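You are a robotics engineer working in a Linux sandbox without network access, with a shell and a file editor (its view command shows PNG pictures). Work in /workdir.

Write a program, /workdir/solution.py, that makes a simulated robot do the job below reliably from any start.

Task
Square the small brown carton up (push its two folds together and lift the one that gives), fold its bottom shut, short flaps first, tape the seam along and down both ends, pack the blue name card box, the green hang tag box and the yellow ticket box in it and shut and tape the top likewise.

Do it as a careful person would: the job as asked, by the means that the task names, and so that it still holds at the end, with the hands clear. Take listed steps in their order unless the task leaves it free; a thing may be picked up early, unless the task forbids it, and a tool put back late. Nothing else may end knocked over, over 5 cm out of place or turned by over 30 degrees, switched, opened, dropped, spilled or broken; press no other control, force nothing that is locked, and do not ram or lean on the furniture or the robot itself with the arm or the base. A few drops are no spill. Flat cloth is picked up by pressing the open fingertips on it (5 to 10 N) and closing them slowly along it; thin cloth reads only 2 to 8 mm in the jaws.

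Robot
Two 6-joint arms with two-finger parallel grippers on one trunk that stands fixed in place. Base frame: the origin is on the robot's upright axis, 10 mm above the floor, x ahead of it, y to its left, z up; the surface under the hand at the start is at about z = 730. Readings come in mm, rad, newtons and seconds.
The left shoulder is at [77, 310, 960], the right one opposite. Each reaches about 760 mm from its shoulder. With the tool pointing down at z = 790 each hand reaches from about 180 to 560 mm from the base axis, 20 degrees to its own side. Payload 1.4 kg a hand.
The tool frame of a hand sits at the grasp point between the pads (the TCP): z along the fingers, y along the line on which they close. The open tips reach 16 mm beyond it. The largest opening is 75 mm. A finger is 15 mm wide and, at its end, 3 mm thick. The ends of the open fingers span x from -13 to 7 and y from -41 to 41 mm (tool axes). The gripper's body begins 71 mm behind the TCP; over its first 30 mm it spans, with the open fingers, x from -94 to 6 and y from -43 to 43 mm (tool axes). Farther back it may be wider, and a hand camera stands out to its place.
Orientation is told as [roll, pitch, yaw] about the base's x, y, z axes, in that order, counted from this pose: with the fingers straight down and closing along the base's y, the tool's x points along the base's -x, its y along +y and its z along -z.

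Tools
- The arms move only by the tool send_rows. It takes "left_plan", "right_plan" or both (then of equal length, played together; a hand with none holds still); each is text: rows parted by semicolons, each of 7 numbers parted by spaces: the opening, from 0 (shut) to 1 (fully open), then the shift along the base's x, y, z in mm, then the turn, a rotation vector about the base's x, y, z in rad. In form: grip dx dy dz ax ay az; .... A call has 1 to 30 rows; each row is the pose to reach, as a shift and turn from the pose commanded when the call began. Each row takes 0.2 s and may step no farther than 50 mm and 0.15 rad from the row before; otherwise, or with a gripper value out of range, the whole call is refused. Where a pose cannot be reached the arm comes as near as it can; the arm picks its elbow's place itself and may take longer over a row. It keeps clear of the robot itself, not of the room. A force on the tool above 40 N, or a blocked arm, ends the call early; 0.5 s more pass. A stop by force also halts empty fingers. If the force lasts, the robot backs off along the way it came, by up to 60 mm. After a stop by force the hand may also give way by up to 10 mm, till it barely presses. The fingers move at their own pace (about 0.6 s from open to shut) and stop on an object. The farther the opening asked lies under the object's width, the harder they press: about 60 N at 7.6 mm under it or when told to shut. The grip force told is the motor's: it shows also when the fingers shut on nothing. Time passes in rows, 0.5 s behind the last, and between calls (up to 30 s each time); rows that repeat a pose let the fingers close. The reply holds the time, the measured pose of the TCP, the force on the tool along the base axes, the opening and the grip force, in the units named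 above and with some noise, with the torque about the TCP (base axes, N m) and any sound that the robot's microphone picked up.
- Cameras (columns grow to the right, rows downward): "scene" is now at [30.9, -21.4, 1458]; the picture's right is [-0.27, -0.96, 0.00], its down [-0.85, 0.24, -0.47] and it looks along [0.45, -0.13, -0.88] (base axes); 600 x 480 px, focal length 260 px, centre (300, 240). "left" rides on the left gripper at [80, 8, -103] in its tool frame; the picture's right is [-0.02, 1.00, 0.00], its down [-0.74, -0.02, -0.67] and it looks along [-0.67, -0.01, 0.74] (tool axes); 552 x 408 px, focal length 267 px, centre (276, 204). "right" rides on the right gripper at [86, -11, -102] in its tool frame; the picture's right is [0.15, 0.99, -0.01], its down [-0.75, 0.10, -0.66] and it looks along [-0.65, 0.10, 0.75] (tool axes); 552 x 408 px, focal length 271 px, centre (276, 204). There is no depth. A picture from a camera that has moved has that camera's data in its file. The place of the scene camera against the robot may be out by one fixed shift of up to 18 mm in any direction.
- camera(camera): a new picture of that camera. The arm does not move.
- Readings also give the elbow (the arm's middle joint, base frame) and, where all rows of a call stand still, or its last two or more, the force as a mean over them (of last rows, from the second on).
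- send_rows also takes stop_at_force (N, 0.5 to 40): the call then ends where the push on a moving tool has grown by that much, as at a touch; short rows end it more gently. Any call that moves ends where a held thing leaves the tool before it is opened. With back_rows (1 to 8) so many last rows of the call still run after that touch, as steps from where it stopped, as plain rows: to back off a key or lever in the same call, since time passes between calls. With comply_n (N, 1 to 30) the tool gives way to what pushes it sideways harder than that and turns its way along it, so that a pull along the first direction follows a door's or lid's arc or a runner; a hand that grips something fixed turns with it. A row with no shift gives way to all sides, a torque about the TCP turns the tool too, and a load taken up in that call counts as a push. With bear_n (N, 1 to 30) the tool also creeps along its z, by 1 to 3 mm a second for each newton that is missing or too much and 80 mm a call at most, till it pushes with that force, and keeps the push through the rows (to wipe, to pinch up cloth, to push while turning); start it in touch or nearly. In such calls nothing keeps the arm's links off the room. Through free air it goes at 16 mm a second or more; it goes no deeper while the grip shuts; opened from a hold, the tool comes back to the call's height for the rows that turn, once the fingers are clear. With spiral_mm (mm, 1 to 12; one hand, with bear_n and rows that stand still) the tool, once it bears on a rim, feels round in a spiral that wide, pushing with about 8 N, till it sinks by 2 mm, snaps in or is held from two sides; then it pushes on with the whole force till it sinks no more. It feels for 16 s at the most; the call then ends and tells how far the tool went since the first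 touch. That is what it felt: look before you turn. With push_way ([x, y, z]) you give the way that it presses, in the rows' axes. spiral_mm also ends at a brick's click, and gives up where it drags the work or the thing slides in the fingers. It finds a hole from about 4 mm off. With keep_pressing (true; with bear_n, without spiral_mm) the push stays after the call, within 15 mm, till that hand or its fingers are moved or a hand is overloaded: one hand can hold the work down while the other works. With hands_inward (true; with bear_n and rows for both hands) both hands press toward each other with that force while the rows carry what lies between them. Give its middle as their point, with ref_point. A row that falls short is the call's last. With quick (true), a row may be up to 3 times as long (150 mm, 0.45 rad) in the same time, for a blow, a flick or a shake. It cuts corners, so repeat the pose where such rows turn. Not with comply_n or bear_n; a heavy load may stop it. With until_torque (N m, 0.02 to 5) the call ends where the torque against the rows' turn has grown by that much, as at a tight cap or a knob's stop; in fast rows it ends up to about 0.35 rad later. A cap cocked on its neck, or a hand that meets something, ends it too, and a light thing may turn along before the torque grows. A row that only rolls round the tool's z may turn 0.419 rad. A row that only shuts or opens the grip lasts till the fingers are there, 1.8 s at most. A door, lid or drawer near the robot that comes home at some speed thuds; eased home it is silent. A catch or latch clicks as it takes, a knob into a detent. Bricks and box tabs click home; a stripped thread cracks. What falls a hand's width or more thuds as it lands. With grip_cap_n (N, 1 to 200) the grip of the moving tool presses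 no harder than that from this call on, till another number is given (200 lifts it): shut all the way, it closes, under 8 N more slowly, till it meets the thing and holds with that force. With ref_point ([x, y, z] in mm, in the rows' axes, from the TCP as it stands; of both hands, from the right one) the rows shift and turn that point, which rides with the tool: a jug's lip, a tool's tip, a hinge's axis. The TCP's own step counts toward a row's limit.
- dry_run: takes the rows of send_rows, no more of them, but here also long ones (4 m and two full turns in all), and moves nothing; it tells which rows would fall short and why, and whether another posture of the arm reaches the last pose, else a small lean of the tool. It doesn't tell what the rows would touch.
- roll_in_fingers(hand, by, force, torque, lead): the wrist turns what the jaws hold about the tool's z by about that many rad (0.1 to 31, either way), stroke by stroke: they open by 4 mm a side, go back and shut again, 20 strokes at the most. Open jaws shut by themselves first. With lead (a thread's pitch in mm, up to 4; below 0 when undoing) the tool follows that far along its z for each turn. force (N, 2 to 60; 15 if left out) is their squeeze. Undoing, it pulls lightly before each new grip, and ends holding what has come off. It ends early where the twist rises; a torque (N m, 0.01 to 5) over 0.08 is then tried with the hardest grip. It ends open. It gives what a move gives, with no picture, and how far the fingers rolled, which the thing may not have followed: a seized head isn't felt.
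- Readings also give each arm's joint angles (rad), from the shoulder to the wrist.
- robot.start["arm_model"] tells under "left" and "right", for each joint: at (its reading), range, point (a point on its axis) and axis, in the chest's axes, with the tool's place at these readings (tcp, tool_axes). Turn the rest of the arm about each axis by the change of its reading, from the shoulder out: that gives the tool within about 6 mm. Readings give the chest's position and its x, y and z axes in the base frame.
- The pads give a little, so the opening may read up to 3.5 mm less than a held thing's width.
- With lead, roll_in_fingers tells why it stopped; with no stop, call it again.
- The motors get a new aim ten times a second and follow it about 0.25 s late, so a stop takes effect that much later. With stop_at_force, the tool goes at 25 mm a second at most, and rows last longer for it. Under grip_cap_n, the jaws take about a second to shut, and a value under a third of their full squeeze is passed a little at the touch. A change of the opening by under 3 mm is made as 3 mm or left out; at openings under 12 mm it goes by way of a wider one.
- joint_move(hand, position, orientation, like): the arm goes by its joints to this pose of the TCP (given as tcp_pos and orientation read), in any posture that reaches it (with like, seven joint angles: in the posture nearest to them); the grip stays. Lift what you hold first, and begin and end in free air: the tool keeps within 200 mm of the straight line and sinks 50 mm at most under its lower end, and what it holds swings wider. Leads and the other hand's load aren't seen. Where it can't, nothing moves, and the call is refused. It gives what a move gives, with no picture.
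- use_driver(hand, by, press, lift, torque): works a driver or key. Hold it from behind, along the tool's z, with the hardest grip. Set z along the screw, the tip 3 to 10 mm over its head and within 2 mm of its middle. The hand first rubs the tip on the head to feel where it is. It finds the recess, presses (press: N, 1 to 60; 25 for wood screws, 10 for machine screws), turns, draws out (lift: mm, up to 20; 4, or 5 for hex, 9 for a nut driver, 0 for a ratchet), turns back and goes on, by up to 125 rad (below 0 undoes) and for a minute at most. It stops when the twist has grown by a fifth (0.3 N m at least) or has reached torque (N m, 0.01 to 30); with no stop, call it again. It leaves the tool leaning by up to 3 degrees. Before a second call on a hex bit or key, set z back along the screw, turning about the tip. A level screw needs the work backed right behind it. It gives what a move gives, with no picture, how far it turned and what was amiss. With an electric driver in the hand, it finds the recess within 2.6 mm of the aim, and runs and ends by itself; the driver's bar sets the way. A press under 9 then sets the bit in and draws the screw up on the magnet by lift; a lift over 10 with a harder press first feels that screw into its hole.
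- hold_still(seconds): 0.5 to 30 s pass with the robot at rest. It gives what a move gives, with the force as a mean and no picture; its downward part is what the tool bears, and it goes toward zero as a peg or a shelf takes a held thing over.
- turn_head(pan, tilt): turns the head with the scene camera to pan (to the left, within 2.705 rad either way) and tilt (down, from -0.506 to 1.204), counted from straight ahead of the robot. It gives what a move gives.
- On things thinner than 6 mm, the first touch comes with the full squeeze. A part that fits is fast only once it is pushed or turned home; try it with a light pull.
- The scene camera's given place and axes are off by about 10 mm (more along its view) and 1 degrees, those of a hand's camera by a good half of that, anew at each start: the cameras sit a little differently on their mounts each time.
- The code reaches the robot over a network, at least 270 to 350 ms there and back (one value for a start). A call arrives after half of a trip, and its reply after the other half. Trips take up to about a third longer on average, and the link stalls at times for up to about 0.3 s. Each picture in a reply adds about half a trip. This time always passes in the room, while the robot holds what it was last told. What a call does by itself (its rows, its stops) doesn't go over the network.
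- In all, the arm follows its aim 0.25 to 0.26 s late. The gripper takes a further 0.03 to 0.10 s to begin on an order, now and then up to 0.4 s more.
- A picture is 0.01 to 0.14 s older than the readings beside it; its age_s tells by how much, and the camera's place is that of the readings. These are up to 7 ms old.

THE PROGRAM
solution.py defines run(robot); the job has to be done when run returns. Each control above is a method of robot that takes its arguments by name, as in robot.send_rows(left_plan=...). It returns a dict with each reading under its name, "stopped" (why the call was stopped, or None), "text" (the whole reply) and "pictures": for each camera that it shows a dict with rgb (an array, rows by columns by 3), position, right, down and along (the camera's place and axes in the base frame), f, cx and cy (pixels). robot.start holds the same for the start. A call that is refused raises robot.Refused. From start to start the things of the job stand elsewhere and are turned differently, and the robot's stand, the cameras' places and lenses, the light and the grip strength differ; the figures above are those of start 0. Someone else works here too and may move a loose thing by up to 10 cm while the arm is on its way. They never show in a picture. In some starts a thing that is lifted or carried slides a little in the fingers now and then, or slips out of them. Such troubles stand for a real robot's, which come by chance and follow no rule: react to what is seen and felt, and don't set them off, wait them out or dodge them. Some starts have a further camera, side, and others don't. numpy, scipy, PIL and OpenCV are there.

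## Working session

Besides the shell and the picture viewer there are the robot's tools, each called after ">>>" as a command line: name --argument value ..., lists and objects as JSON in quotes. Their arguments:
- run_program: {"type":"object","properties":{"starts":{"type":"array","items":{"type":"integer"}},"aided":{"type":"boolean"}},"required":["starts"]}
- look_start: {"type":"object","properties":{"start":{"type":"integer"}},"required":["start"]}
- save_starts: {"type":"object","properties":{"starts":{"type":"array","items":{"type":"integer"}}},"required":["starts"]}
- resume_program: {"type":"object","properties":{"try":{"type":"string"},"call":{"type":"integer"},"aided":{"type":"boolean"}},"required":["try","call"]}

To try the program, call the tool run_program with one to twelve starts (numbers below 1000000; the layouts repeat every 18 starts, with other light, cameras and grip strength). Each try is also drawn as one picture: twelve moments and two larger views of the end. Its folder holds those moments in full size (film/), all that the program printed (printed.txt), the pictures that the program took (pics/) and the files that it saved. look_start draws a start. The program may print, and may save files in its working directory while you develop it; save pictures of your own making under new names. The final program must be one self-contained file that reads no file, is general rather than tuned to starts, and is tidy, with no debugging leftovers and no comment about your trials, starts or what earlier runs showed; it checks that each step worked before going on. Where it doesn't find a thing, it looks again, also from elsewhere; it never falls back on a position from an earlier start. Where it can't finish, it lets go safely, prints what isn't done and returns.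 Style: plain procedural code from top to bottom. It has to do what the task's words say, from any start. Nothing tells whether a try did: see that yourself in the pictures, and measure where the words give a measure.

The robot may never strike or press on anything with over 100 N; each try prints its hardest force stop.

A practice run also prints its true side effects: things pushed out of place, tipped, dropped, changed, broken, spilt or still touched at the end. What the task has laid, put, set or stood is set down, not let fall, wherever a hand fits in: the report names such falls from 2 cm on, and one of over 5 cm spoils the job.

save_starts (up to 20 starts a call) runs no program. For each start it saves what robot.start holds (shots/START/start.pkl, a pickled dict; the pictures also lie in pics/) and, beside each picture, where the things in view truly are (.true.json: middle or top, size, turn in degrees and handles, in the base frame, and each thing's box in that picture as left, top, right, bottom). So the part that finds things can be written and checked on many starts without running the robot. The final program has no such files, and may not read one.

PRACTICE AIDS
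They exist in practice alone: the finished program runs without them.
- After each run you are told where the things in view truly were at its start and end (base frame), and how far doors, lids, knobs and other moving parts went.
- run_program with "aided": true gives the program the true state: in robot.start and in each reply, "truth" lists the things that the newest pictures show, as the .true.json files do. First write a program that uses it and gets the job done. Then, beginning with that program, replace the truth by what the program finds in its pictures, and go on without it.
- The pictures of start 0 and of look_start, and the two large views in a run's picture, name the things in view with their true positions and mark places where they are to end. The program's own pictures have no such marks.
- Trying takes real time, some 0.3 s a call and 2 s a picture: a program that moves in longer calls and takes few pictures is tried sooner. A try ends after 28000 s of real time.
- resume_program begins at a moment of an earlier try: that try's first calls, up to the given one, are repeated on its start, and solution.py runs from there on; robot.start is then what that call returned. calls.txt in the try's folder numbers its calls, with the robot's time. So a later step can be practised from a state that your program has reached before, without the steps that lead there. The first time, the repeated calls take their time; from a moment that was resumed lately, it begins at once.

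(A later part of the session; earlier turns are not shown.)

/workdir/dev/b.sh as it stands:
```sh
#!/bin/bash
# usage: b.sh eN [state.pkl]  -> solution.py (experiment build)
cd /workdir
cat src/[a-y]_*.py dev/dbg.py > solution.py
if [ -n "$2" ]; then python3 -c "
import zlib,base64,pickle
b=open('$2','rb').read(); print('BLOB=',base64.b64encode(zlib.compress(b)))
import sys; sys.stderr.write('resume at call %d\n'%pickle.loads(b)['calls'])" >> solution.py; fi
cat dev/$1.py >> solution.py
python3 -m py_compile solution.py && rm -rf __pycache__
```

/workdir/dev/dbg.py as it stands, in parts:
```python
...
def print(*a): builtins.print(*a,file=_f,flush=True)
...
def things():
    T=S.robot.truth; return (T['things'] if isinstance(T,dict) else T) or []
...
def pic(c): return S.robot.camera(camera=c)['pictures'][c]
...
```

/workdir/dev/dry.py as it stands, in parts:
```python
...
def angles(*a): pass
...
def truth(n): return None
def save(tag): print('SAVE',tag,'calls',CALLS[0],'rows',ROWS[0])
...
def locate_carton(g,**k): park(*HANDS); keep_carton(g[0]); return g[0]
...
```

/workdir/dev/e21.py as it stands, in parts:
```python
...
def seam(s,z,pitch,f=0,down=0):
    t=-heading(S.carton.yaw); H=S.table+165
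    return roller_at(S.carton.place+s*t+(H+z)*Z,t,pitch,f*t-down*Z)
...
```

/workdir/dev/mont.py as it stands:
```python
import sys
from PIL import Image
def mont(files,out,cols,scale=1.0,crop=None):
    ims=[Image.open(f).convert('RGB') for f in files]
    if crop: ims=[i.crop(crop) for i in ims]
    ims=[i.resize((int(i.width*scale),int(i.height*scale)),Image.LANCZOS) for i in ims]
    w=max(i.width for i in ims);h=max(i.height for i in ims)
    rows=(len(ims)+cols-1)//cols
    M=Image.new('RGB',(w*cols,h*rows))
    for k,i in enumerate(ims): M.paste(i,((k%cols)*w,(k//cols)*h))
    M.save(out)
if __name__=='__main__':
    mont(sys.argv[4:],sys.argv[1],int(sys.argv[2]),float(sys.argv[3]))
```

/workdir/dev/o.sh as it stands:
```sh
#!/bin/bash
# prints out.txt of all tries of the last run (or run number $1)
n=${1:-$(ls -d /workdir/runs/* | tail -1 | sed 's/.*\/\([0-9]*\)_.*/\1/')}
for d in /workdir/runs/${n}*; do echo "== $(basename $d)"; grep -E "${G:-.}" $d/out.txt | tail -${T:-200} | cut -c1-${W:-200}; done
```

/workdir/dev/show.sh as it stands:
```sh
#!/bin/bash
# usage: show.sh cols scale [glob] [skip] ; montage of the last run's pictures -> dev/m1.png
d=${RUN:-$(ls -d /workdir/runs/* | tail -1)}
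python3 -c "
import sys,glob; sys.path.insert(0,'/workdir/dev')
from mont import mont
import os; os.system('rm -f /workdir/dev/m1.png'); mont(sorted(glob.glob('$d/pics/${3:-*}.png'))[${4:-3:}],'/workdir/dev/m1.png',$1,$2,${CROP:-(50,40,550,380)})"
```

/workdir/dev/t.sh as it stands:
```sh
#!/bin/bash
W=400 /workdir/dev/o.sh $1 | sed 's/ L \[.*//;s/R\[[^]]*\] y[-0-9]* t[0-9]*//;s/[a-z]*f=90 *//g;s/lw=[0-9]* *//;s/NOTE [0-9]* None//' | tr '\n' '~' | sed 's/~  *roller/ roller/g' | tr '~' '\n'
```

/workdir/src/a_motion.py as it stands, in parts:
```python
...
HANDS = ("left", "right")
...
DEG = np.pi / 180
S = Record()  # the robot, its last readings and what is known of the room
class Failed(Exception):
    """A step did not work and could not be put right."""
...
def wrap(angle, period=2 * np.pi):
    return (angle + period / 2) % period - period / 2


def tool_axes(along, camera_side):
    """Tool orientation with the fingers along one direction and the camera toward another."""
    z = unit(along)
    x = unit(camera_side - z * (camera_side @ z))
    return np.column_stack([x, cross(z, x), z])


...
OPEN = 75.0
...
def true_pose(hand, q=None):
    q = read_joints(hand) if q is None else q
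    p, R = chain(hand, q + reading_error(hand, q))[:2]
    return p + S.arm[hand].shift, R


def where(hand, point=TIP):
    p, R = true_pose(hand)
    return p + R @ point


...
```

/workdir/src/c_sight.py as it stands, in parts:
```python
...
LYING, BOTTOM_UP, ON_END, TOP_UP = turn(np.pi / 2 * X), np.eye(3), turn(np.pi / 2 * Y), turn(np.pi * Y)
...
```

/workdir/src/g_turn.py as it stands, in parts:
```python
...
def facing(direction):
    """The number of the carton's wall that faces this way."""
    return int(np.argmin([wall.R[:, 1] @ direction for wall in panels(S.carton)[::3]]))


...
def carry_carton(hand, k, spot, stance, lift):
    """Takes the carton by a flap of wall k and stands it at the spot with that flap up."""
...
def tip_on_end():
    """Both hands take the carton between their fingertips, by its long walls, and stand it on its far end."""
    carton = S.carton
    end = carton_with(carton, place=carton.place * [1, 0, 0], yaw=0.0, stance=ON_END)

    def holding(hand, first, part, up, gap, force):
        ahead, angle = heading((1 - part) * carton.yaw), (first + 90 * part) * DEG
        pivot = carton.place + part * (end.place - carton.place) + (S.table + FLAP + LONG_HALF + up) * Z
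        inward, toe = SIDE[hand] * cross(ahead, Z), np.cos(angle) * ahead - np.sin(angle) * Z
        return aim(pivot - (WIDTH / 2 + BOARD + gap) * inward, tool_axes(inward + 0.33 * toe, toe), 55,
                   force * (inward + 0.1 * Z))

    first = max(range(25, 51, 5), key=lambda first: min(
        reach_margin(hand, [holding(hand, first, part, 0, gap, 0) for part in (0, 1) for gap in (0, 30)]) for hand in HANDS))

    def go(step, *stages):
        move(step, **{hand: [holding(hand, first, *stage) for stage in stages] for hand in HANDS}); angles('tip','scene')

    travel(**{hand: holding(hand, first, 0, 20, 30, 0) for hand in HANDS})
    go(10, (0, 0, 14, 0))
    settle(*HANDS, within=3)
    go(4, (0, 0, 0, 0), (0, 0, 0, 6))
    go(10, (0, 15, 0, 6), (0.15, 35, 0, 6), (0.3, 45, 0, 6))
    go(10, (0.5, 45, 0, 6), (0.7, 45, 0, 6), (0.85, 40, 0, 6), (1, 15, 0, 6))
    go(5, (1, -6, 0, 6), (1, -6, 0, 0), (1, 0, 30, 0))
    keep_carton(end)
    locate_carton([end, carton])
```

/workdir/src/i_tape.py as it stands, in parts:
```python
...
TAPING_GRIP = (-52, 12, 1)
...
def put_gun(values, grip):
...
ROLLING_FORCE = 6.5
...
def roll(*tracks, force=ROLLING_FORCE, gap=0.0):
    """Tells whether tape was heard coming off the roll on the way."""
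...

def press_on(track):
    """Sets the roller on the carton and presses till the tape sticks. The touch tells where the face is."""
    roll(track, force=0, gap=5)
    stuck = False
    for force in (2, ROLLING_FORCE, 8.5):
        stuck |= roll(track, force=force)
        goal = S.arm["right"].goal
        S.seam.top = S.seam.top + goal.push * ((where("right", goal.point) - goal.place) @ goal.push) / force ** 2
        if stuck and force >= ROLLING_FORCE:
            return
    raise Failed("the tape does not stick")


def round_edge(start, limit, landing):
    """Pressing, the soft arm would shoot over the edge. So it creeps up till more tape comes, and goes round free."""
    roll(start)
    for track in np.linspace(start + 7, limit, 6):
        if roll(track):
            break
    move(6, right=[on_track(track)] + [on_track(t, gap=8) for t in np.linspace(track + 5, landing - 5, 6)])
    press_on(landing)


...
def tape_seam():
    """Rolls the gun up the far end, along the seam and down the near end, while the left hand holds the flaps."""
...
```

>>> resume_program --try "036_start22" --call 143 --aided true

```text
start 22: the program ran to its end; ended at 526 s after 68 calls; force stops 0; side effects: small carton back bottom is still touched; small carton front bottom is still touched; order gun is still touched; picture: runs/056_start22/film.png
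truly, at the start (base frame, mm): small brown carton middle [332.0, -135.0, 739.0], turned -93.0 degrees; blue name card box middle [216.0, 116.0, 753.0], turned -56.0 degrees; small brown carton inside top [293.0, -133.0, 810.0], turned -93.0 degrees; green hang tag box middle [467.0, 127.0, 753.0], turned -155.0 degrees; yellow ticket box middle [349.0, 198.0, 753.0], turned 151.0 degrees; small brown carton left bottom flap middle [257.0, -91.0, 745.0], turned to 0.0 degrees (shut 90.0, open 0.0); small brown carton front bottom flap middle [251.0, -131.0, 739.0], turned to 0.0 degrees (shut 90.0, open 0.0); small brown carton left wall middle [334.0, -95.0, 745.0], turned to 2.0 degrees (shut 90.0, open 0.0); small brown carton left top flap middle [412.0, -100.0, 745.0], turned to 0.0 degrees (shut 90.0, open 0.0); small brown carton front top flap middle [413.0, -140.0, 739.0], turned to 0.0 degrees (shut 90.0, open 0.0); small brown carton back bottom flap middle [243.0, -270.0, 747.0], turned to 0.0 degrees (shut 90.0, open 0.0); small brown carton back wall middle [324.0, -275.0, 747.0], turned to 178.0 degrees (shut 90.0, open 0.0); small brown carton back top flap middle [405.0, -280.0, 747.0], turned to 0.0 degrees (shut 90.0, open 0.0)
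truly, at the end (base frame, mm): small brown carton middle [412.0, -24.0, 853.0], turned -6.0 degrees; blue name card box middle [216.0, 116.0, 753.0], turned -56.0 degrees; small brown carton inside top [420.0, 48.0, 893.0], turned -6.0 degrees; green hang tag box middle [502.0, 238.0, 753.0], turned 173.0 degrees; yellow ticket box middle [358.0, 264.0, 753.0], turned 174.0 degrees; small brown carton left bottom flap middle [347.0, 54.0, 895.0], turned to 90.0 degrees (shut 90.0, open 0.0); small brown carton front bottom flap middle [416.0, 12.0, 899.0], turned to 90.3 degrees (shut 90.0, open 0.0); small brown carton back bottom flap middle [430.0, 83.0, 899.0], turned to 90.3 degrees (shut 90.0, open 0.0); red tape gun middle [576.0, 27.0, 992.0], turned 0.0 degrees; small brown carton left wall middle [312.0, 59.0, 853.0], turned to 87.3 degrees (shut 90.0, open 0.0); small brown carton back wall middle [434.0, 118.0, 853.0], turned to 92.7 degrees (shut 90.0, open 0.0); small brown carton left top flap middle [312.0, 59.0, 776.0], turned to 0.0 degrees (shut 90.0, open 0.0); small brown carton front top flap middle [412.0, -23.0, 772.0], turned to 0.6 degrees (shut 90.0, open 0.0); leaflet middle [698.0, -227.0, 870.0], turned -92.0 degrees
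truly, parts that move: small brown carton left bottom flap turns from 90 (shut) to 0 (open) degrees: 0 at the start, 0 to 91.9 on the way, 90 at the end; small brown carton front bottom flap turns from 90 (shut) to 0 (open) degrees: 0 at the start, -1.5 to 90.3 on the way, 90.3 at the end; small brown carton left wall turns from 90 (shut) to 0 (open) degrees: 2 at the start, 2 to 87.3 on the way, 87.3 at the end; small brown carton left top flap turns from 90 (shut) to 0 (open) degrees: 0 at the start, 0 to 0 on the way, 0 at the end; small brown carton front top flap turns from 90 (shut) to 0 (open) degrees: 0 at the start, -0.2 to 3.1 on the way, 0.6 at the end; small brown carton back bottom flap turns from 90 (shut) to 0 (open) degrees: 0 at the start, -1.5 to 90.3 on the way, 90.3 at the end; small brown carton back wall turns from 90 (shut) to 0 (open) degrees: 178 at the start, 92.7 to 178 on the way, 92.7 at the end; small brown carton back top flap turns from 90 (shut) to 0 (open) degrees: 0 at the start, -2.3 to 1.5 on the way, -0.8 at the end
```

```bash
cd /workdir && dev/t.sh
```

```text
== 056_start22
   easiest left [3] of 4 1
## 152 located 381.0 S[415 -17 853] y-4 t90 sh=87
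SEE [427.  51.] yaw -4.4 shear 83.1 [[-6, 88, 0, 88], [0, 0, 0, 0]] share 0.50
SAVED T call 152
## 167 located 426.1 S[413 -24 853] y-6 t90 bbf=44
SEE [427.  44.] yaw -6.5 shear 83.1 [[52, 88, 46, 88], [0, 0, 0, 0]] share 0.66
SAVED creased call 167
ready [ 338.38 -545.41    0.13] [ 326.78 -545.08    0.29] -22.588307344784518 (-72, 10, -1)
SAVED gun call 183
## 194 held 491.2 S[412 -24 853] y-6 t90 sh=87
SAVED held call 194
## 198 -129 F0 [-134.   -6.] 509.6  S[412 -24 853] y-6 t90 sh=87 roller [-134.   -0.   -6.] F [-0.8 -0.1  5.1]
## 200 -181 F0 [-136.  -61.] 513.8  S[412 -24 853] y-6 t90 sh=87 roller [-134.    1.  -61.] F [-1.2 -0.4  4.7]
## 203 -181 F0 [-131.  -61.] 517.0  S[412 -24 853] y-6 t90 sh=87 roller [-132.    0.  -58.] F [-1.  -1.3  3.1]
## 205 -181 F2 [-126.  -61.] 519.2  S[412 -24 853] y-6 t90 sh=87 roller [-122.    0.  -62.] F [ 0.4 -2.   2.3]
## 208 -181 F6 [-122.  -61.] 522.9  S[412 -24 853] y-6 t90 sh=87 roller [-118.    1.  -62.] F [ 5.  -2.6  4. ]
## 211 -181 F8 [-118.  -61.] 526.2  S[412 -24 853] y-6 t90 sh=87 roller [-115.    2.  -62.] F [ 7.2 -3.2  4.4]
  File "solution.py", line 1700, in run
    main(robot)
  File "solution.py", line 1740, in main
    tape_seam(); angles('end','scene'); save('taped')
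  File "solution.py", line 1632, in tape_seam
    press_on(-END - 52)
  File "solution.py", line 1584, in press_on
    raise Failed("the tape does not stick")
<run_path>.Failed: the tape does not stick
SAVED crash call 211
```

```bash
cd /workdir && ls runs/056_start22/film runs/056_start22/pics; for r in 043 046 050 052 053 054; do echo "== $r"; grep -n -B3 -A2 -m2 "rip" runs/${r}_start22/out.txt | cut -c1-190 | sed 's/[a-z]*f=90 *//g'; done
```

```text
runs/056_start22/film:
00_349s.png
01_349s.png
02_370s.png
03_381s.png
04_403s.png
05_426s.png
06_426s.png
07_451s.png
08_475s.png
09_491s.png
10_518s.png
11_526s.png

runs/056_start22/pics:
178_scene.json
178_scene.png
188_scene.json
188_scene.png
205_scene.json
205_scene.png
207_right.json
207_right.png
217_right.json
217_right.png
233_scene.json
233_scene.png
234_left.json
234_left.png
== 043
5-      roller [-139.    1.  -48.] true [-138.   -3.  -42.] pitch 85 F [-0.5 -0.4  4.3] L [46.  4. -8.] [  1.8   1.2 -13.2]
6-## 216 touch 481.3 R[ 461 -257 1004] y-66 t92 S[379 -96 853] y-85 t90 ftf=5 lw=87 sh=87
7-      roller [-128.    2.  -52.] true [-131.    1.  -47.] pitch 84 F [ 0.4 -0.6  4.2] L [46.  4. -8.] [  1.8   1.2 -13.1]
8:NOTE 217 None ['heard: rip']
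9-## 218 press 483.2 R[ 461 -256 1005] y-66 t92 S[379 -96 853] y-85 t90 ftf=5 lw=87 sh=87
10-      roller [-124.    2.  -51.] true [-130.    1.  -46.] pitch 84 F [ 5.  -1.5  3.3] L [46.  4. -8.] [  1.8   1.2 -13.2]
11-SAVED press call 218
12:NOTE 219 None ['heard: rip, rip']
13-## 220 up 486.2 R[ 461 -255 1030] y-75 t91 S[379 -96 853] y-85 t90 ftf=5 lw=87 sh=87
14-      roller [-124.    5.  -26.] true [-129.    1.  -21.] pitch 84 F [ 4.2  4.2 10. ] L [46.  4. -8.] [  1.7   1.2 -13.2]
== 046
2-      roller [-140.    0.  -57.] F [-0.8  1.   4.9] L [46.  4. -8.] [  1.8   1.3 -13.1]
3-## 201 (-125.5, -55.0, 80, 2) 471.0 R[ 463 -243 1006] y-71 t93 S[379 -96 853] y-85 t90 ftf=5 lw=87 sh=87
4-      roller [-127.   -1.  -53.] F [1.3 0.1 4.7] L [46.  4. -8.] [  1.6   1.1 -13.4]
5:NOTE 202 None ['heard: rip']
6-## 202 (-125.5, -55.0, 80, 6.5) 472.2 R[ 463 -242 1005] y-71 t93 S[379 -96 853] y-85 t90 ftf=5 lw=87 sh=87
7-      roller [-124.   -1.  -53.] F [5.3 0.2 4.7] L [46.  4. -8.] [  1.6   1.1 -13.4]
8:NOTE 203 None ['heard: rip']
9-## 205 (-125.5, -32, 80, 6) 476.3 R[ 461 -240 1025] y-77 t92 S[379 -96 853] y-85 t90 ftf=5 lw=87 sh=87
10-      roller [-124.    3.  -33.] F [ 5.2 -3.9  2. ] L [46.  4. -8.] [  1.6   1.2 -13.4]
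== 050
13-      roller [-122.    2.  -54.] F [ 4.8 -3.1  2.2] L [42. -4. -9.] [ -0.8   0.4 -18.6]
14-## 219 first 527.0 R[ 574   52 1004] y1 t91 S[440 -11 853] y-1 t90 lw=87 sh=87
15-      roller [-122.    2.  -54.] F [ 4.8 -3.1  2.2] L [42. -4. -9.] [ -0.8   0.4 -18.6]
16:NOTE 220 None ['heard: rip']
17-## 222 (-125.5, -32, 72, 6) 531.9 R[ 570   56 1026] y1 t91 S[440 -11 853] y-1 t90 lw=87 sh=87
18-      roller [-120.   -1.  -32.] F [ 4.7 -2.5  4.1] L [42. -4. -9.] [ -0.8   0.4 -18.7]
19:NOTE 223 None ['heard: rip']
20-## 223 (-125.5, -14, 72, 5) 533.6 R[ 569   56 1044] y2 t91 S[440 -11 853] y-1 t90 lw=87 sh=87
21-      roller [-120.   -2.  -13.] F [ 4.1 -1.8  4.2] L [42. -4. -9.] [ -0.8   0.4 -18.7]
== 052
22-      roller [-102.   -0.    5.] F [ 0.  -0.4  2.2] L [42. -5. -9.] [ -0.7   0.5 -18.6]
23-## 231 -90 [-90.   3.] 545.4 R[ 528   58 1063] y1 t91 S[440 -11 853] y-1 t90 lw=87 sh=87
24-      roller [-90.  -0.   5.] F [ 0.1 -0.5  1. ] L [42. -5. -9.] [ -0.6   0.4 -18.6]
25:NOTE 232 None ['heard: rip']
26-## 234 -75 [-75.   3.] 549.1 R[ 515   59 1063] y1 t91 S[440 -11 853] y-1 t90 lw=87 sh=87
27-      roller [-78.  -0.   3.] F [ 1.1 -0.1 -0.3] L [42. -5. -9.] [ -0.6   0.4 -18.6]
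28:NOTE 235 None ['heard: rip']
29-NOTE 236 None ['heard: rip']
30-## 237 -45 [-45.   3.] 553.5 R[ 485   60 1063] y2 t92 S[440 -11 853] y-1 t90 lw=87 sh=87
== 053
4-      roller [-44.   0.  10.] F [-0.5  0.1  4.5] L [-13. -54. -10.] [ -0.6   1.4 -16.1]
5-## 249 0 F0.0 579.0 R[ 410   63 1064] y-1 t90 S[440 -12 853] y-1 t90 lw=87 sh=87
6-      roller [ 0.  1. 12.] F [-0.   0.3  5.1] L [-13. -54. -10.] [ -0.6   1.4 -16.1]
7:NOTE 250 None ['heard: rip']
8-## 252 0 F6.0 582.9 R[ 410   63 1059] y0 t91 S[440 -12 853] y-1 t90 lw=87 sh=87
9-      roller [-3.  2.  3.] F [2.1 1.8 1.7] L [-13. -54. -10.] [ -0.6   1.4 -16.1]
10:NOTE 253 None ['heard: rip']
11-## 255 20 F6.0 587.1 R[ 379   63 1056] y0 t91 S[440 -12 853] y-1 t90 lw=87 sh=87
12-      roller [19.  1.  3.] F [2.1 1.1 0.7] L [-13. -54. -10.] [ -0.6   1.4 -16.1]
== 054
```

View /workdir/runs/056_start22/film.png

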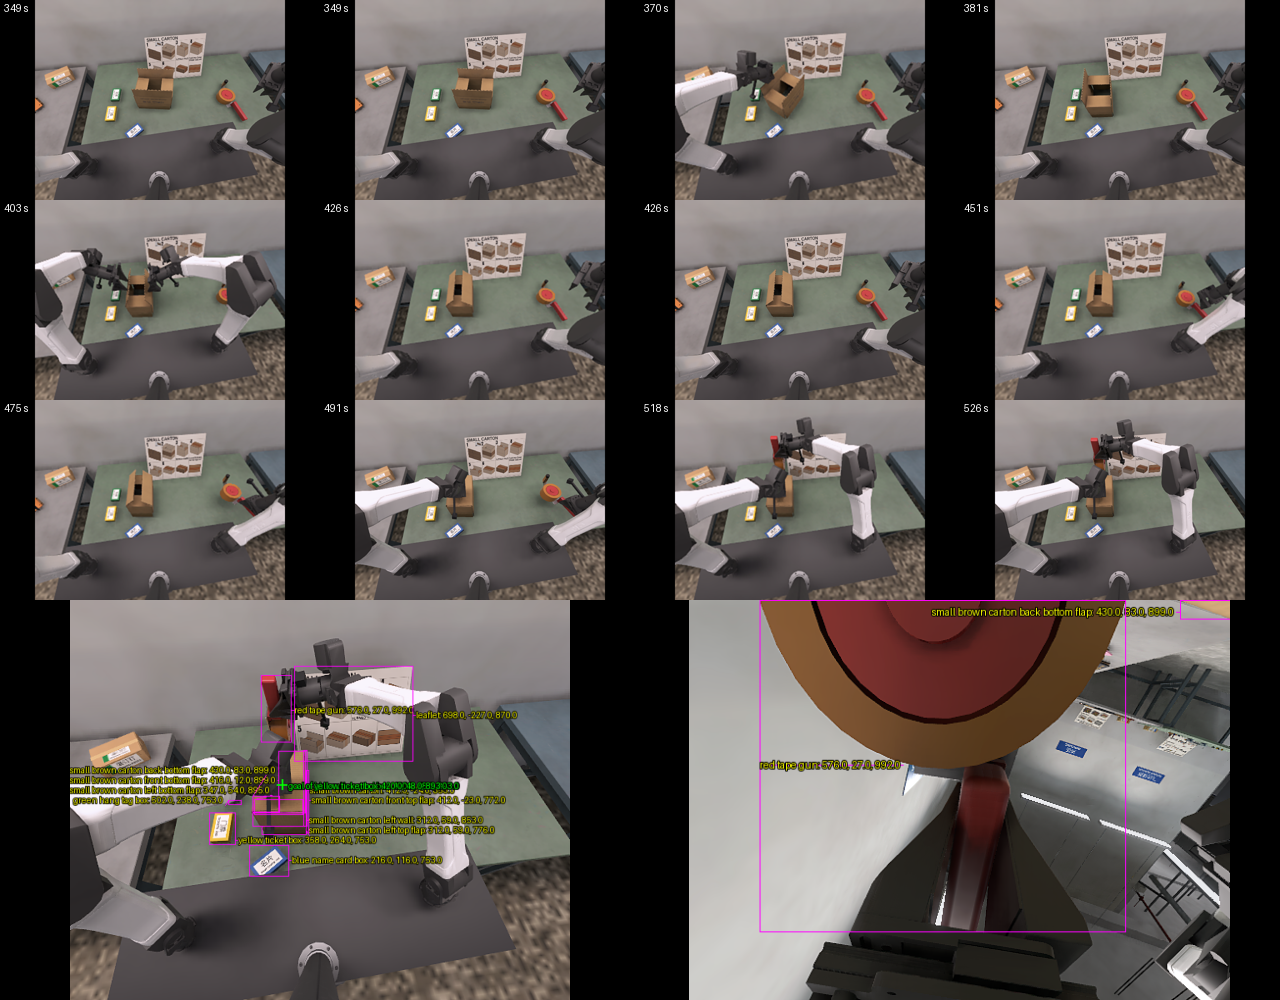

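```bash
cd /workdir && python3 - <<'E'
s=open('src/i_tape.py').read()
a=s.index('def press_on'); b=s.index('def round_edge')
s=s[:a]+'''def press_on(track):
    """Sets the roller on the carton and presses, creeping on till the tape sticks. The touch tells where the face is."""
    roll(track, force=0, gap=5)
    stuck = False
    for force in (2, ROLLING_FORCE):
        stuck |= roll(track, force=force)
        goal = S.arm["right"].goal
        S.seam.top = S.seam.top + goal.push * ((where("right", goal.point) - goal.place) @ goal.push) / force ** 2
    if not (stuck or any(roll(track + more, force=7.5) for more in (0, 4, 8, 12, 16))):
        raise Failed("the tape does not stick")


'''+s[b:]
open('src/i_tape.py','w').write(s)
E
cat > dev/e29.py <<'E'
def main(robot):
    VERB[0]=0
    tape_seam(); angles('end','scene'); save('taped')
    put_gun(S.gun,TAPING_GRIP); locate_carton([S.carton]); save('put')
    tip_on_end(); save('end')
    carry_carton('left',facing(Z),S.folding,TOP_UP,25); save('over')
E
dev/b.sh e29 runs/056_start22/state_held.pkl
```

```text
resume at call 194
```

>>> resume_program --try "056_start22" --call 194 --aided true

```text
start 22: the program ran to its end; ended at 766 s after 112 calls; force stops 0; side effects: none; picture: runs/057_start22/film.png
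truly, at the start (base frame, mm): small brown carton middle [332.0, -135.0, 739.0], turned -93.0 degrees; blue name card box middle [216.0, 116.0, 753.0], turned -56.0 degrees; small brown carton inside top [293.0, -133.0, 810.0], turned -93.0 degrees; green hang tag box middle [467.0, 127.0, 753.0], turned -155.0 degrees; yellow ticket box middle [349.0, 198.0, 753.0], turned 151.0 degrees; small brown carton left bottom flap middle [257.0, -91.0, 745.0], turned to 0.0 degrees (shut 90.0, open 0.0); small brown carton front bottom flap middle [251.0, -131.0, 739.0], turned to 0.0 degrees (shut 90.0, open 0.0); small brown carton left wall middle [334.0, -95.0, 745.0], turned to 2.0 degrees (shut 90.0, open 0.0); small brown carton left top flap middle [412.0, -100.0, 745.0], turned to 0.0 degrees (shut 90.0, open 0.0); small brown carton front top flap middle [413.0, -140.0, 739.0], turned to 0.0 degrees (shut 90.0, open 0.0); small brown carton back bottom flap middle [243.0, -270.0, 747.0], turned to 0.0 degrees (shut 90.0, open 0.0); small brown carton back wall middle [324.0, -275.0, 747.0], turned to 178.0 degrees (shut 90.0, open 0.0); small brown carton back top flap middle [405.0, -280.0, 747.0], turned to 0.0 degrees (shut 90.0, open 0.0)
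truly, at the end (base frame, mm): small brown carton middle [414.0, -75.0, 784.0], turned 178.0 degrees; blue name card box middle [216.0, 116.0, 753.0], turned -56.0 degrees; small brown carton inside top [416.0, -4.0, 745.0], turned 178.0 degrees; green hang tag box middle [502.0, 238.0, 753.0], turned 173.0 degrees; yellow ticket box middle [358.0, 264.0, 753.0], turned 174.0 degrees; red tape gun middle [317.0, -535.0, 766.0], turned 18.0 degrees
truly, parts that move: small brown carton left bottom flap turns from 90 (shut) to 0 (open) degrees: 0 at the start, 0 to 91.9 on the way, 90 at the end; small brown carton front bottom flap turns from 90 (shut) to 0 (open) degrees: 0 at the start, -1.5 to 90.4 on the way, 90.3 at the end; small brown carton left wall turns from 90 (shut) to 0 (open) degrees: 2 at the start, 2 to 87.3 on the way, 87.3 at the end; small brown carton left top flap turns from 90 (shut) to 0 (open) degrees: 0 at the start, -0.2 to 0 on the way, -0.2 at the end; small brown carton front top flap turns from 90 (shut) to 0 (open) degrees: 0 at the start, -0.2 to 3.1 on the way, 0.9 at the end; small brown carton back bottom flap turns from 90 (shut) to 0 (open) degrees: 0 at the start, -1.5 to 90.3 on the way, 90.3 at the end; small brown carton back wall turns from 90 (shut) to 0 (open) degrees: 178 at the start, 92.7 to 178 on the way, 92.7 at the end; small brown carton back top flap turns from 90 (shut) to 0 (open) degrees: 0 at the start, -2.3 to 1.5 on the way, -0.3 at the end
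```

```bash
cd /workdir && dev/t.sh | sed 's/t90 sh=87//'
```

```text
== 057_start22
## 199 -129 F0 [-134.   -6.] 510.6  S[412 -24 853] y-6  roller [-136.   -1.   -3.] F [-0.9 -0.2  4.2]
## 200 -181 F0 [-136.  -61.] 513.9  S[412 -24 853] y-6  roller [-135.    1.  -62.] F [-0.8  0.2  5.6]
## 202 -181 F0 [-131.  -61.] 516.0  S[412 -24 853] y-6  roller [-132.    1.  -59.] F [-0.8 -1.   3.2]
## 204 -181 F2 [-126.  -61.] 518.2  S[412 -24 853] y-6  roller [-122.    2.  -59.] F [ 0.8 -2.   1.9]
## 205 -181 F6 [-122.  -61.] 519.6  S[412 -24 853] y-6  roller [-118.    2.  -61.] F [ 5.1 -2.6  1.9]
## 208 -181 F8 [-118.  -61.] 522.9  S[412 -24 853] y-6  roller [-115.    3.  -61.] F [ 6.2 -3.7  3.4]
## 209 -177 F8 [-118.  -57.] 523.9  S[412 -24 853] y-6  roller [-115.    2.  -56.] F [ 6.3 -3.3  3.5]
 ['heard: rip']
## 211 -173 F8 [-118.  -53.] 526.0  S[412 -24 853] y-6  roller [-116.   -1.  -52.] F [ 6.2 -3.4  2.5]
 ['heard: rip']
## 212 -163 F6 [-118.  -43.] 527.5  S[412 -24 853] y-6  roller [-116.    1.  -44.] F [ 5.3 -3.   4. ]
## 215 -156 F6 [-118.  -36.] 530.9  S[412 -24 853] y-6  roller [-117.   -0.  -37.] F [ 5.7 -2.2  4.5]
## 216 -153 F6 [-118.  -33.] 531.9  S[412 -24 853] y-6  roller [-118.    0.  -30.] F [ 5.  -3.1  3.5]
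## 217 -150 F6 [-118.  -30.] 533.0  S[412 -24 853] y-6  roller [-119.    0.  -29.] F [ 5.  -3.4  2.4]
 ['heard: rip']
## 218 -147 F6 [-118.  -27.] 534.0  S[412 -24 853] y-6  roller [-120.    1.  -26.] F [ 5.2 -3.   3.2]
## 222 -88 F0 [-81.   8.] 542.1  S[412 -24 853] y-6  roller [-82.  -0.  11.] F [-0.6 -0.2  4.2]
## 225 -88 F2 [-81.   3.] 545.5  S[412 -24 853] y-6  roller [-83.  -1.   4.] F [-0.   0.6  2.2]
 ['heard: rip']
## 228 -88 F6 [-81.   4.] 548.7  S[412 -24 853] y-6  roller [-80.   2.   3.] F [0.4 0.6 0.7]
 ['heard: rip']
## 231 -62 F6 [-55.   2.] 552.6  S[412 -24 853] y-6  roller [-60.   0.   3.] F [ 1.4 -0.  -1.1]
 ['heard: rip']
## 234 -41 F6 [-34.   2.] 556.6  S[412 -24 853] y-6  roller [-37.   2.   3.] F [ 0.3 -2.9 -5.1]
SAVED top call 234
 ['heard: rip']
## 239 -10 F6 [-3.  2.] 569.8  S[412 -23 853] y-6  roller [ 1. -1.  3.] F [1.3 2.  0.8]
 ['heard: rip, rip']
## 240 20 F6 [27.  2.] 572.4  S[412 -23 853] y-6  roller [29.  0.  3.] F [ 1.   0.8 -1. ]
 ['heard: rip, rip']
## 241 50 F6 [57.  2.] 575.0  S[412 -23 853] y-6  roller [57.  0.  3.] F [2.9 3.  1.8]
 ['heard: rip']
## 242 75 F6 [82.  2.] 577.3  S[412 -23 853] y-6  roller [83. -0.  4.] F [3.1 2.8 1.2]
## 246 held 587.0  S[412 -24 853] y-6  roller [83. -1.  4.] F [3.  2.7 1.1]
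SAVED steady call 246
## 247 81 F6 [88.  2.] 588.7  S[412 -24 853] y-6  roller [87. -1.  4.] F [3.7 3.3 1.5]
 ['heard: rip']
## 248 88 F6 [95.  2.] 590.0  S[412 -24 853] y-6  roller [93. -0.  5.] F [4.8 4.3 2.4]
## 252 161 F0 [138. -42.] 599.0  S[412 -24 853] y-6  roller [140.  -1. -42.] F [-1.2 -1.2  2.1]
 ['heard: rip']
## 255 161 F2 [133. -42.] 602.5  S[412 -24 853] y-6  roller [122.   6. -36.] F [2.8 3.  6.6]
## 258 161 F6 [122. -42.] 606.4  S[412 -24 853] y-6  roller [118.  -2. -34.] F [-8.2 -2.7 -0.2]
 ['heard: rip']
## 261 174 F6 [117. -55.] 609.9  S[412 -24 853] y-6  roller [118.  -2. -51.] F [-5.8  1.3  2.7]
## 264 186 F6 [117. -67.] 613.2  S[412 -24 853] y-6  roller [119.   1. -69.] F [-6.2  0.5  2.5]
SAVED down call 264
 ['heard: snap']
## 265 cut 6 615.2  S[412 -24 853] y-6  roller [120.   1. -68.] F [-5.8 -0.1  2.4]
## 270 end 628.5  S[412 -25 853] y-6 
SAVED taped call 270
## 277 located 655.1 S[412 -25 853] y-6 
SEE [428.  44.] yaw -6.5 shear 83.1 [[90, 88, 90, 88], [0, 0, 0, 0]] share 0.59
SAVED put call 277
## 283 tip 675.9 S[412 -25 853] y-6 
## 288 tip 683.4 S[414 -28 854] y-5 
## 290 tip 689.3 S[417 -37 907] y-6 t91 sh=87
## 293 tip 700.3 S[434 -66 854] y159 t87 sh=87
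 ['heard: thud']
## 295 tip 706.4 S[431 -72 784] y180 
## 298 located 720.5 S[431 -72 784] y180 t90
SEE [434.  -1.] yaw -1.3 shear 83.1 [[90, 88, 90, 88], [0, 0, 0, 0]] share 0.51
SAVED end call 298
   easiest left [3] of 4 -62
 ['left hand out of reach, approached as far as the arm can: row 2 (row 2: joint 4 at its end (1 is at the shoulder); short by 17.0 mm and 0.105 rad)', 'the left forearm leant on something, up to 5 N']
LIMIT 304 left [ 1.36  0.73 -0.05 -1.91  0.52 -0.2 ]
 ['left hand out of reach, approached as far as the arm can: row 9 (row 9: joint 4 at its end (1 is at the shoulder); short by 31.0 mm and 0.07 rad)', 'the left forearm leant on something, up to 5 N']
LIMIT 305 left [ 1.36  0.73 -0.05 -1.91  0.52 -0.2 ]
 ["left hand out of reach, approached as far as the arm can: row 6 (row 6: the arm can't take that pose from this posture; short by 9.0 mm and 0.017 rad)"]
LIMIT 306 left [ 1.36  0.73 -0.05 -2.    0.52 -0.2 ]
  File "solution.py", line 1699, in run
    main(robot)
  File "solution.py", line 1738, in main
    carry_carton('left',facing(Z),S.folding,TOP_UP,25); save('over')
  File "solution.py", line 1316, in carry_carton
    travel(**{hand: before})
  File "solution.py", line 415, in travel
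    raise Failed(f"the {hand} arm is held up on its way")
<run_path>.Failed: the left arm is held up on its way
SAVED crash call 306
```

```bash
cd /workdir && ls runs/057_start22/pics/*.png runs/057_start22/film; CROP="(110,60,430,330)" dev/show.sh 4 1.4 '*scene' 1:9
```

```text
runs/057_start22/pics/235_left.png
runs/057_start22/pics/291_scene.png
runs/057_start22/pics/316_scene.png
runs/057_start22/pics/323_scene.png
runs/057_start22/pics/329_scene.png
runs/057_start22/pics/334_scene.png
runs/057_start22/pics/336_scene.png
runs/057_start22/pics/339_scene.png
runs/057_start22/pics/341_scene.png
runs/057_start22/pics/344_scene.png

runs/057_start22/film:
00_349s.png
01_396s.png
02_444s.png
03_499s.png
04_554s.png
05_587s.png
06_621s.png
07_655s.png
08_684s.png
09_701s.png
10_721s.png
11_766s.png
```

View /workdir/dev/m1.png

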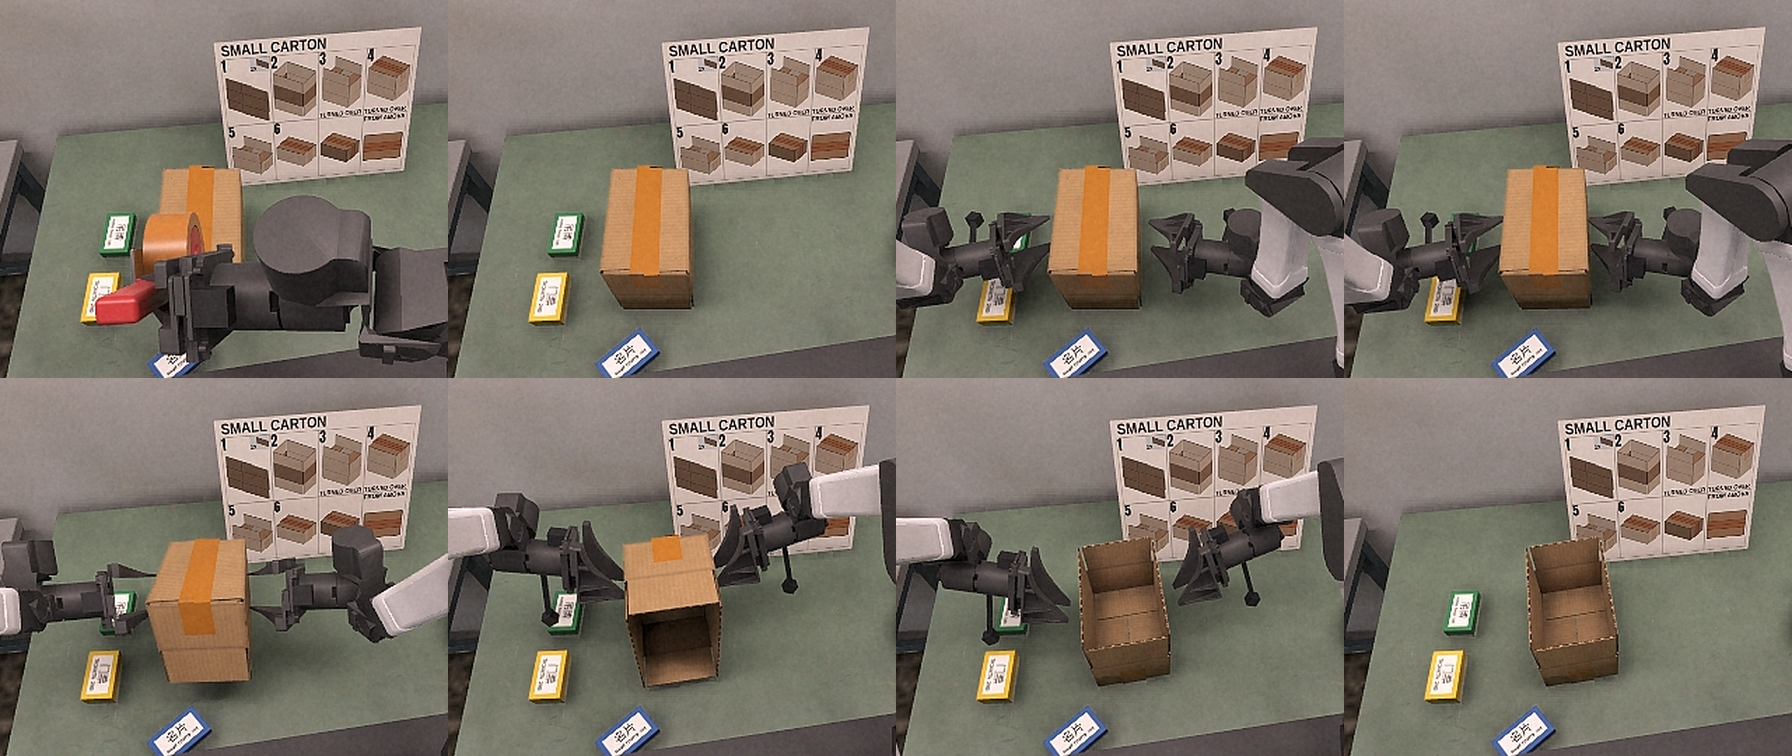

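```bash
cd /workdir
cat > dev/e30.py <<'E'
def tipang(tag):
    pic('scene'); a=np.array(truth('small brown carton')['centre']); b=truth('small brown carton left wall'); c=truth('small brown carton back wall')
    if not(b and c): print(tag,a,[t['name'][19:] for t in things()]); return
    m=(a+c['centre'])/2; d=np.array(b['centre'])-m
    print(CALLS[0],tag,'mid',m,'ang %.0f'%(np.arctan2(d[2],-d[0])/DEG),*['%s %s y-ang %.0f'%(h[0],where(h).round(),wrap(np.arctan2(*true_pose(h)[1][[0,2],1])-1.2,np.pi)/DEG+1.2/DEG) for h in HANDS])
_move=move
def move(step=30,by_joints=False,options=None,**g):
    if by_joints or len(g)<2: return _move(step,by_joints,options,**g)
    for l,r in zip(g['left'],g['right']):
        _move(step,left=l,right=r); tipang('')
def angles(*a): pass
def main(robot):
    VERB[0]=0
    tip_on_end(); save('end')
E
dev/b.sh e30 runs/057_start22/state_put.pkl
```

```text
resume at call 277
```

>>> resume_program --try "057_start22" --call 277 --aided true

```text
start 22: the program ran to its end; ended at 730 s after 36 calls; force stops 0; side effects: none; picture: runs/058_start22/film.png
truly, at the start (base frame, mm): small brown carton middle [332.0, -135.0, 739.0], turned -93.0 degrees; blue name card box middle [216.0, 116.0, 753.0], turned -56.0 degrees; small brown carton inside top [293.0, -133.0, 810.0], turned -93.0 degrees; green hang tag box middle [467.0, 127.0, 753.0], turned -155.0 degrees; yellow ticket box middle [349.0, 198.0, 753.0], turned 151.0 degrees; small brown carton left bottom flap middle [257.0, -91.0, 745.0], turned to 0.0 degrees (shut 90.0, open 0.0); small brown carton front bottom flap middle [251.0, -131.0, 739.0], turned to 0.0 degrees (shut 90.0, open 0.0); small brown carton left wall middle [334.0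, -95.0, 745.0], turned to 2.0 degrees (shut 90.0, open 0.0); small brown carton left top flap middle [412.0, -100.0, 745.0], turned to 0.0 degrees (shut 90.0, open 0.0); small brown carton front top flap middle [413.0, -140.0, 739.0], turned to 0.0 degrees (shut 90.0, open 0.0); small brown carton back bottom flap middle [243.0, -270.0, 747.0], turned to 0.0 degrees (shut 90.0, open 0.0); small brown carton back wall middle [324.0, -275.0, 747.0], turned to 178.0 degrees (shut 90.0, open 0.0); small brown carton back top flap middle [405.0, -280.0, 747.0], turned to 0.0 degrees (shut 90.0, open 0.0)
truly, at the end (base frame, mm): small brown carton middle [412.0, -72.0, 784.0], turned -179.0 degrees; blue name card box middle [216.0, 116.0, 753.0], turned -56.0 degrees; small brown carton inside top [411.0, 0.0, 745.0], turned -179.0 degrees; green hang tag box middle [502.0, 238.0, 753.0], turned 173.0 degrees; yellow ticket box middle [358.0, 264.0, 753.0], turned 174.0 degrees; red tape gun middle [317.0, -535.0, 766.0], turned 18.0 degrees
truly, parts that move: small brown carton left bottom flap turns from 90 (shut) to 0 (open) degrees: 0 at the start, 0 to 90 on the way, 90 at the end; small brown carton front bottom flap turns from 90 (shut) to 0 (open) degrees: 0 at the start, 0 to 90.4 on the way, 90.3 at the end; small brown carton left wall turns from 90 (shut) to 0 (open) degrees: 2 at the start, 2 to 87.3 on the way, 87.3 at the end; small brown carton left top flap turns from 90 (shut) to 0 (open) degrees: 0 at the start, -0.1 to 0 on the way, -0.1 at the end; small brown carton front top flap turns from 90 (shut) to 0 (open) degrees: 0 at the start, 0 to 1.4 on the way, 1.3 at the end; small brown carton back bottom flap turns from 90 (shut) to 0 (open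) degrees: 0 at the start, 0 to 90.3 on the way, 90.3 at the end; small brown carton back wall turns from 90 (shut) to 0 (open) degrees: 178 at the start, 92.7 to 178 on the way, 92.7 at the end; small brown carton back top flap turns from 90 (shut) to 0 (open) degrees: 0 at the start, -0.3 to 0 on the way, 0 at the end
```

```bash
cd /workdir && dev/o.sh
```

```text
== 058_start22
283  mid [423.  46. 853.] ang 0 l [437. 130. 855.] y-ang 25 r [414. -45. 842.] y-ang 28
288  mid [423.  44. 853.] ang 0 l [435. 118. 856.] y-ang 25 r [416. -30. 847.] y-ang 27
290  mid [423.   43.5 853. ] ang 0 l [434. 116. 857.] y-ang 25 r [416. -29. 848.] y-ang 27
292  mid [424.  43. 875.] ang -1 l [437. 115. 877.] y-ang 23 r [416. -29. 870.] y-ang 25
294  mid [425.5  39.5 895. ] ang 11 l [439. 111. 896.] y-ang 37 r [417. -32. 896.] y-ang 37
296  mid [427.5  34.  903.5] ang 24 l [439. 106. 904.] y-ang 50 r [421. -39. 907.] y-ang 50
298  mid [434.   24.5 901. ] ang 42 l [435.  98. 900.] y-ang 68 r [429. -50. 909.] y-ang 67
300  mid [419.5  13.5 861.5] ang 95 l [433.  89. 903.] y-ang 87 r [432. -60. 907.] y-ang 86
302  mid [418.5  12.  851.5] ang 91 l [433.  81. 902.] y-ang 100 r [434. -67. 900.] y-ang 98
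304  mid [429.    5.5 855. ] ang 97 l [446.  74. 903.] y-ang 111 r [447. -71. 900.] y-ang 109
306  mid [400.   1. 848.] ang 135 l [433.  73. 860.] y-ang 114 r [436. -73. 860.] y-ang 113
NOTE 307 None ['heard: thud']
308  mid [408.   -0.5 784.5] ang 180 l [427.  74. 849.] y-ang 115 r [435. -75. 849.] y-ang 113
310  mid [408.   -0.5 784. ] ang 180 l [426. 101. 856.] y-ang 115 r [ 435. -102.  854.] y-ang 112
SEE [415.  -1.] yaw -0.1 shear 83.1 [[90, 88, 90, 88], [0, 0, 0, 0]] share 0.53
SAVED end call 313
```

```bash
cd /workdir && python3 - <<'E'
s=open('src/g_turn.py').read()
s=s.replace('''tool_axes(inward + 0.33 * toe, toe), 55,
                   force * (inward + 0.1 * Z))''','''tool_axes(inward + 0.33 * toe, toe),
                   OPEN * (hand == "right"), force * (inward + 0.06 * Z))''').replace(', 6)',', 9)')
s=s.replace('"""Both hands take the carton between their fingertips, by its long walls, and stand it on its far end."""','"""The hands take the carton by its long walls and stand it on its far end. Three points of touch keep it from swinging."""')
open('src/g_turn.py','w').write(s)
E
grep -n ", 9)" src/g_turn.py; cat >> dev/e30.py <<'E'
    carry_carton('left',facing(Z),S.folding,TOP_UP,25); save('over'); print(truth('small brown carton'))
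E
dev/b.sh e30 runs/057_start22/state_put.pkl
```

```text
33:                         end, k, tips * np.interp(part, [0, 0.4, 1], [-24, 0, 6])) for part in np.linspace(0, 1, 9)]
72:    go(4, (0, 0, 0, 0), (0, 0, 0, 9))
73:    go(10, (0, 15, 0, 9), (0.15, 35, 0, 9), (0.3, 45, 0, 9))
74:    go(10, (0.5, 45, 0, 9), (0.7, 45, 0, 9), (0.85, 40, 0, 9), (1, 15, 0, 9))
75:    go(5, (1, -6, 0, 9), (1, -6, 0, 0), (1, 0, 30, 0))resume at call 277
```

>>> resume_program --try "057_start22" --call 277 --aided true

```text
start 22: the program ran to its end; ended at 795 s after 46 calls; force stops 1, the hardest at 41 N; side effects: none; picture: runs/059_start22/film.png
truly, at the start (base frame, mm): small brown carton middle [332.0, -135.0, 739.0], turned -93.0 degrees; blue name card box middle [216.0, 116.0, 753.0], turned -56.0 degrees; small brown carton inside top [293.0, -133.0, 810.0], turned -93.0 degrees; green hang tag box middle [467.0, 127.0, 753.0], turned -155.0 degrees; yellow ticket box middle [349.0, 198.0, 753.0], turned 151.0 degrees; small brown carton left bottom flap middle [257.0, -91.0, 745.0], turned to 0.0 degrees (shut 90.0, open 0.0); small brown carton front bottom flap middle [251.0, -131.0, 739.0], turned to 0.0 degrees (shut 90.0, open 0.0); small brown carton left wall middle [334.0, -95.0, 745.0], turned to 2.0 degrees (shut 90.0, open 0.0); small brown carton left top flap middle [412.0, -100.0, 745.0], turned to 0.0 degrees (shut 90.0, open 0.0); small brown carton front top flap middle [413.0, -140.0, 739.0], turned to 0.0 degrees (shut 90.0, open 0.0); small brown carton back bottom flap middle [243.0, -270.0, 747.0], turned to 0.0 degrees (shut 90.0, open 0.0); small brown carton back wall middle [324.0, -275.0, 747.0], turned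 to 178.0 degrees (shut 90.0, open 0.0); small brown carton back top flap middle [405.0, -280.0, 747.0], turned to 0.0 degrees (shut 90.0, open 0.0)
truly, at the end (base frame, mm): small brown carton middle [478.0, -56.0, 850.0], turned -100.0 degrees; blue name card box middle [216.0, 116.0, 753.0], turned -56.0 degrees; green hang tag box middle [502.0, 238.0, 753.0], turned 173.0 degrees; yellow ticket box middle [358.0, 264.0, 753.0], turned 174.0 degrees; small brown carton left wall middle [491.0, 20.0, 962.0], turned to 92.6 degrees (shut 90.0, open 0.0); small brown carton left top flap middle [415.0, 34.0, 961.0], turned to 1.5 degrees (shut 90.0, open 0.0); small brown carton front top flap middle [399.0, -38.0, 850.0], turned to 5.1 degrees (shut 90.0, open 0.0); red tape gun middle [317.0, -535.0, 766.0], turned 18.0 degrees; leaflet middle [698.0, -227.0, 870.0], turned -92.0 degrees; small brown carton back wall middle [503.0, 86.0, 850.0], turned to 87.4 degrees (shut 90.0, open 0.0); small brown carton back top flap middle [423.0, 99.0, 850.0], turned to 1.2 degrees (shut 90.0, open 0.0); small brown carton right wall middle [490.0, 10.0, 739.0], turned to 92.6 degrees (shut 90.0, open 0.0)
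truly, parts that move: small brown carton left bottom flap turns from 90 (shut) to 0 (open) degrees: 0 at the start, 0 to 90 on the way, 90 at the end; small brown carton front bottom flap turns from 90 (shut) to 0 (open) degrees: 0 at the start, 0 to 90.4 on the way, 90.3 at the end; small brown carton left wall turns from 90 (shut) to 0 (open) degrees: 2 at the start, 2 to 92.7 on the way, 92.6 at the end; small brown carton left top flap turns from 90 (shut) to 0 (open) degrees: 0 at the start, 0 to 2.9 on the way, 1.5 at the end; small brown carton front top flap turns from 90 (shut) to 0 (open) degrees: 0 at the start, 0 to 16.9 on the way, 5.1 at the end; small brown carton back bottom flap turns from 90 (shut) to 0 (open) degrees: 0 at the start, 0 to 90.3 on the way, 90.3 at the end; small brown carton back wall turns from 90 (shut) to 0 (open) degrees: 178 at the start, 87.3 to 178 on the way, 87.4 at the end; small brown carton back top flap turns from 90 (shut) to 0 (open) degrees: 0 at the start, -0.4 to 4.2 on the way, 1.2 at the end
```

```bash
cd /workdir && dev/o.sh
```

```text
== 059_start22
 [412. -25. 853.] ['', '', 'inside', '', '', 'back bottom flap', 'front top flap', 'front bottom flap', 'left bottom flap', 'left wall', 'left top flap', '']
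 [412. -27. 853.] ['', '', 'inside', '', '', 'back bottom flap', 'front bottom flap', 'front top flap', 'left bottom flap', 'left wall', 'left top flap', '']
 [414. -29. 854.] ['', '', 'inside', '', '', 'back bottom flap', 'front bottom flap', 'front top flap', 'left bottom flap', 'left wall', 'left top flap', '']
 [412. -28. 875.] ['', '', 'inside', '', '', 'back bottom flap', 'front bottom flap', 'front top flap', 'left bottom flap', 'left wall', 'left top flap', '']
 [412. -30. 898.] ['', '', 'inside', '', '', 'back bottom flap', 'front bottom flap', 'front top flap', 'left bottom flap', 'left wall', 'left top flap', '']
 [415. -36. 908.] ['', '', 'inside', '', '', 'back bottom flap', 'front bottom flap', 'front top flap', 'back top flap', 'left bottom flap', 'left wall', 'left top flap', '']
 [426. -47. 907.] ['', '', 'inside', '', '', 'front bottom flap', 'back bottom flap', 'front top flap', 'back top flap', 'left bottom flap', 'left wall', 'left top flap', '']
300  mid [433.   15.5 896.5] ang 59 l [432.  88. 903.] y-ang 87 r [431. -59. 908.] y-ang 85
 [491. -56. 857.] ['', '', '', '', 'front top flap', 'back top flap', 'left top flap', 'back bottom flap', 'left wall', 'front bottom flap', 'right bottom flap', 'right top flap', 'right wall', '']
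304  mid [483.  11. 857.] ang 105 l [425.  67. 906.] y-ang 117 r [443. -68. 902.] y-ang 109
306  mid [493.5  11.5 850.5] ang 90 l [421.  64. 885.] y-ang 118 r [444. -69. 873.] y-ang 110
308  mid [503.5   5.5 850.5] ang 90 l [424.  74. 854.] y-ang 117 r [438. -75. 853.] y-ang 112
310  mid [503.5   5.5 850.5] ang 90 l [426. 101. 856.] y-ang 115 r [ 436. -102.  856.] y-ang 112
SEE [512.   4.] yaw 5.3 shear 83.1 [[90, 88, 90, 88], [0, 0, 0, 0]] share 0.31
SAVED end call 313
   easiest left [3] of 4 -83
NOTE 318 stopped in row 21 (left hand): the force on the tool passed its limit at 41 N (the readings are from after the stop); the commanded pose is now the measured one ['stopped in row 21 (left hand
LIMIT 318 left [ 1.52  0.98 -0.05 -1.93  0.53 -0.28]
NOTE 319 None ['left hand out of reach, approached as far as the arm can: row 30 (row 30: joint 4 at its end (1 is at the shoulder); short by 10.0 mm and 0.035 rad)']
LIMIT 319 left [ 1.52  0.36 -0.05 -1.79  0.14 -0.28]
NOTE 323 None ['left hand out of reach, approached as far as the arm can: row 14 (row 14: joint 4, 6 at its end (1 is at the shoulder); short by 3.0 mm and 0.0 rad)']
LIMIT 323 left [ 1.52  0.36 -0.05 -1.8   0.5  -0.28]
  File "solution.py", line 1699, in run
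    main(robot)
  File "solution.py", line 1747, in main
    carry_carton('left',facing(Z),S.folding,TOP_UP,25); save('over'); print(truth('small brown carton'))
  File "solution.py", line 1316, in carry_carton
    travel(**{hand: before})
  File "solution.py", line 415, in travel
    raise Failed(f"the {hand} arm is held up on its way")
<run_path>.Failed: the left arm is held up on its way
SAVED crash call 323
```

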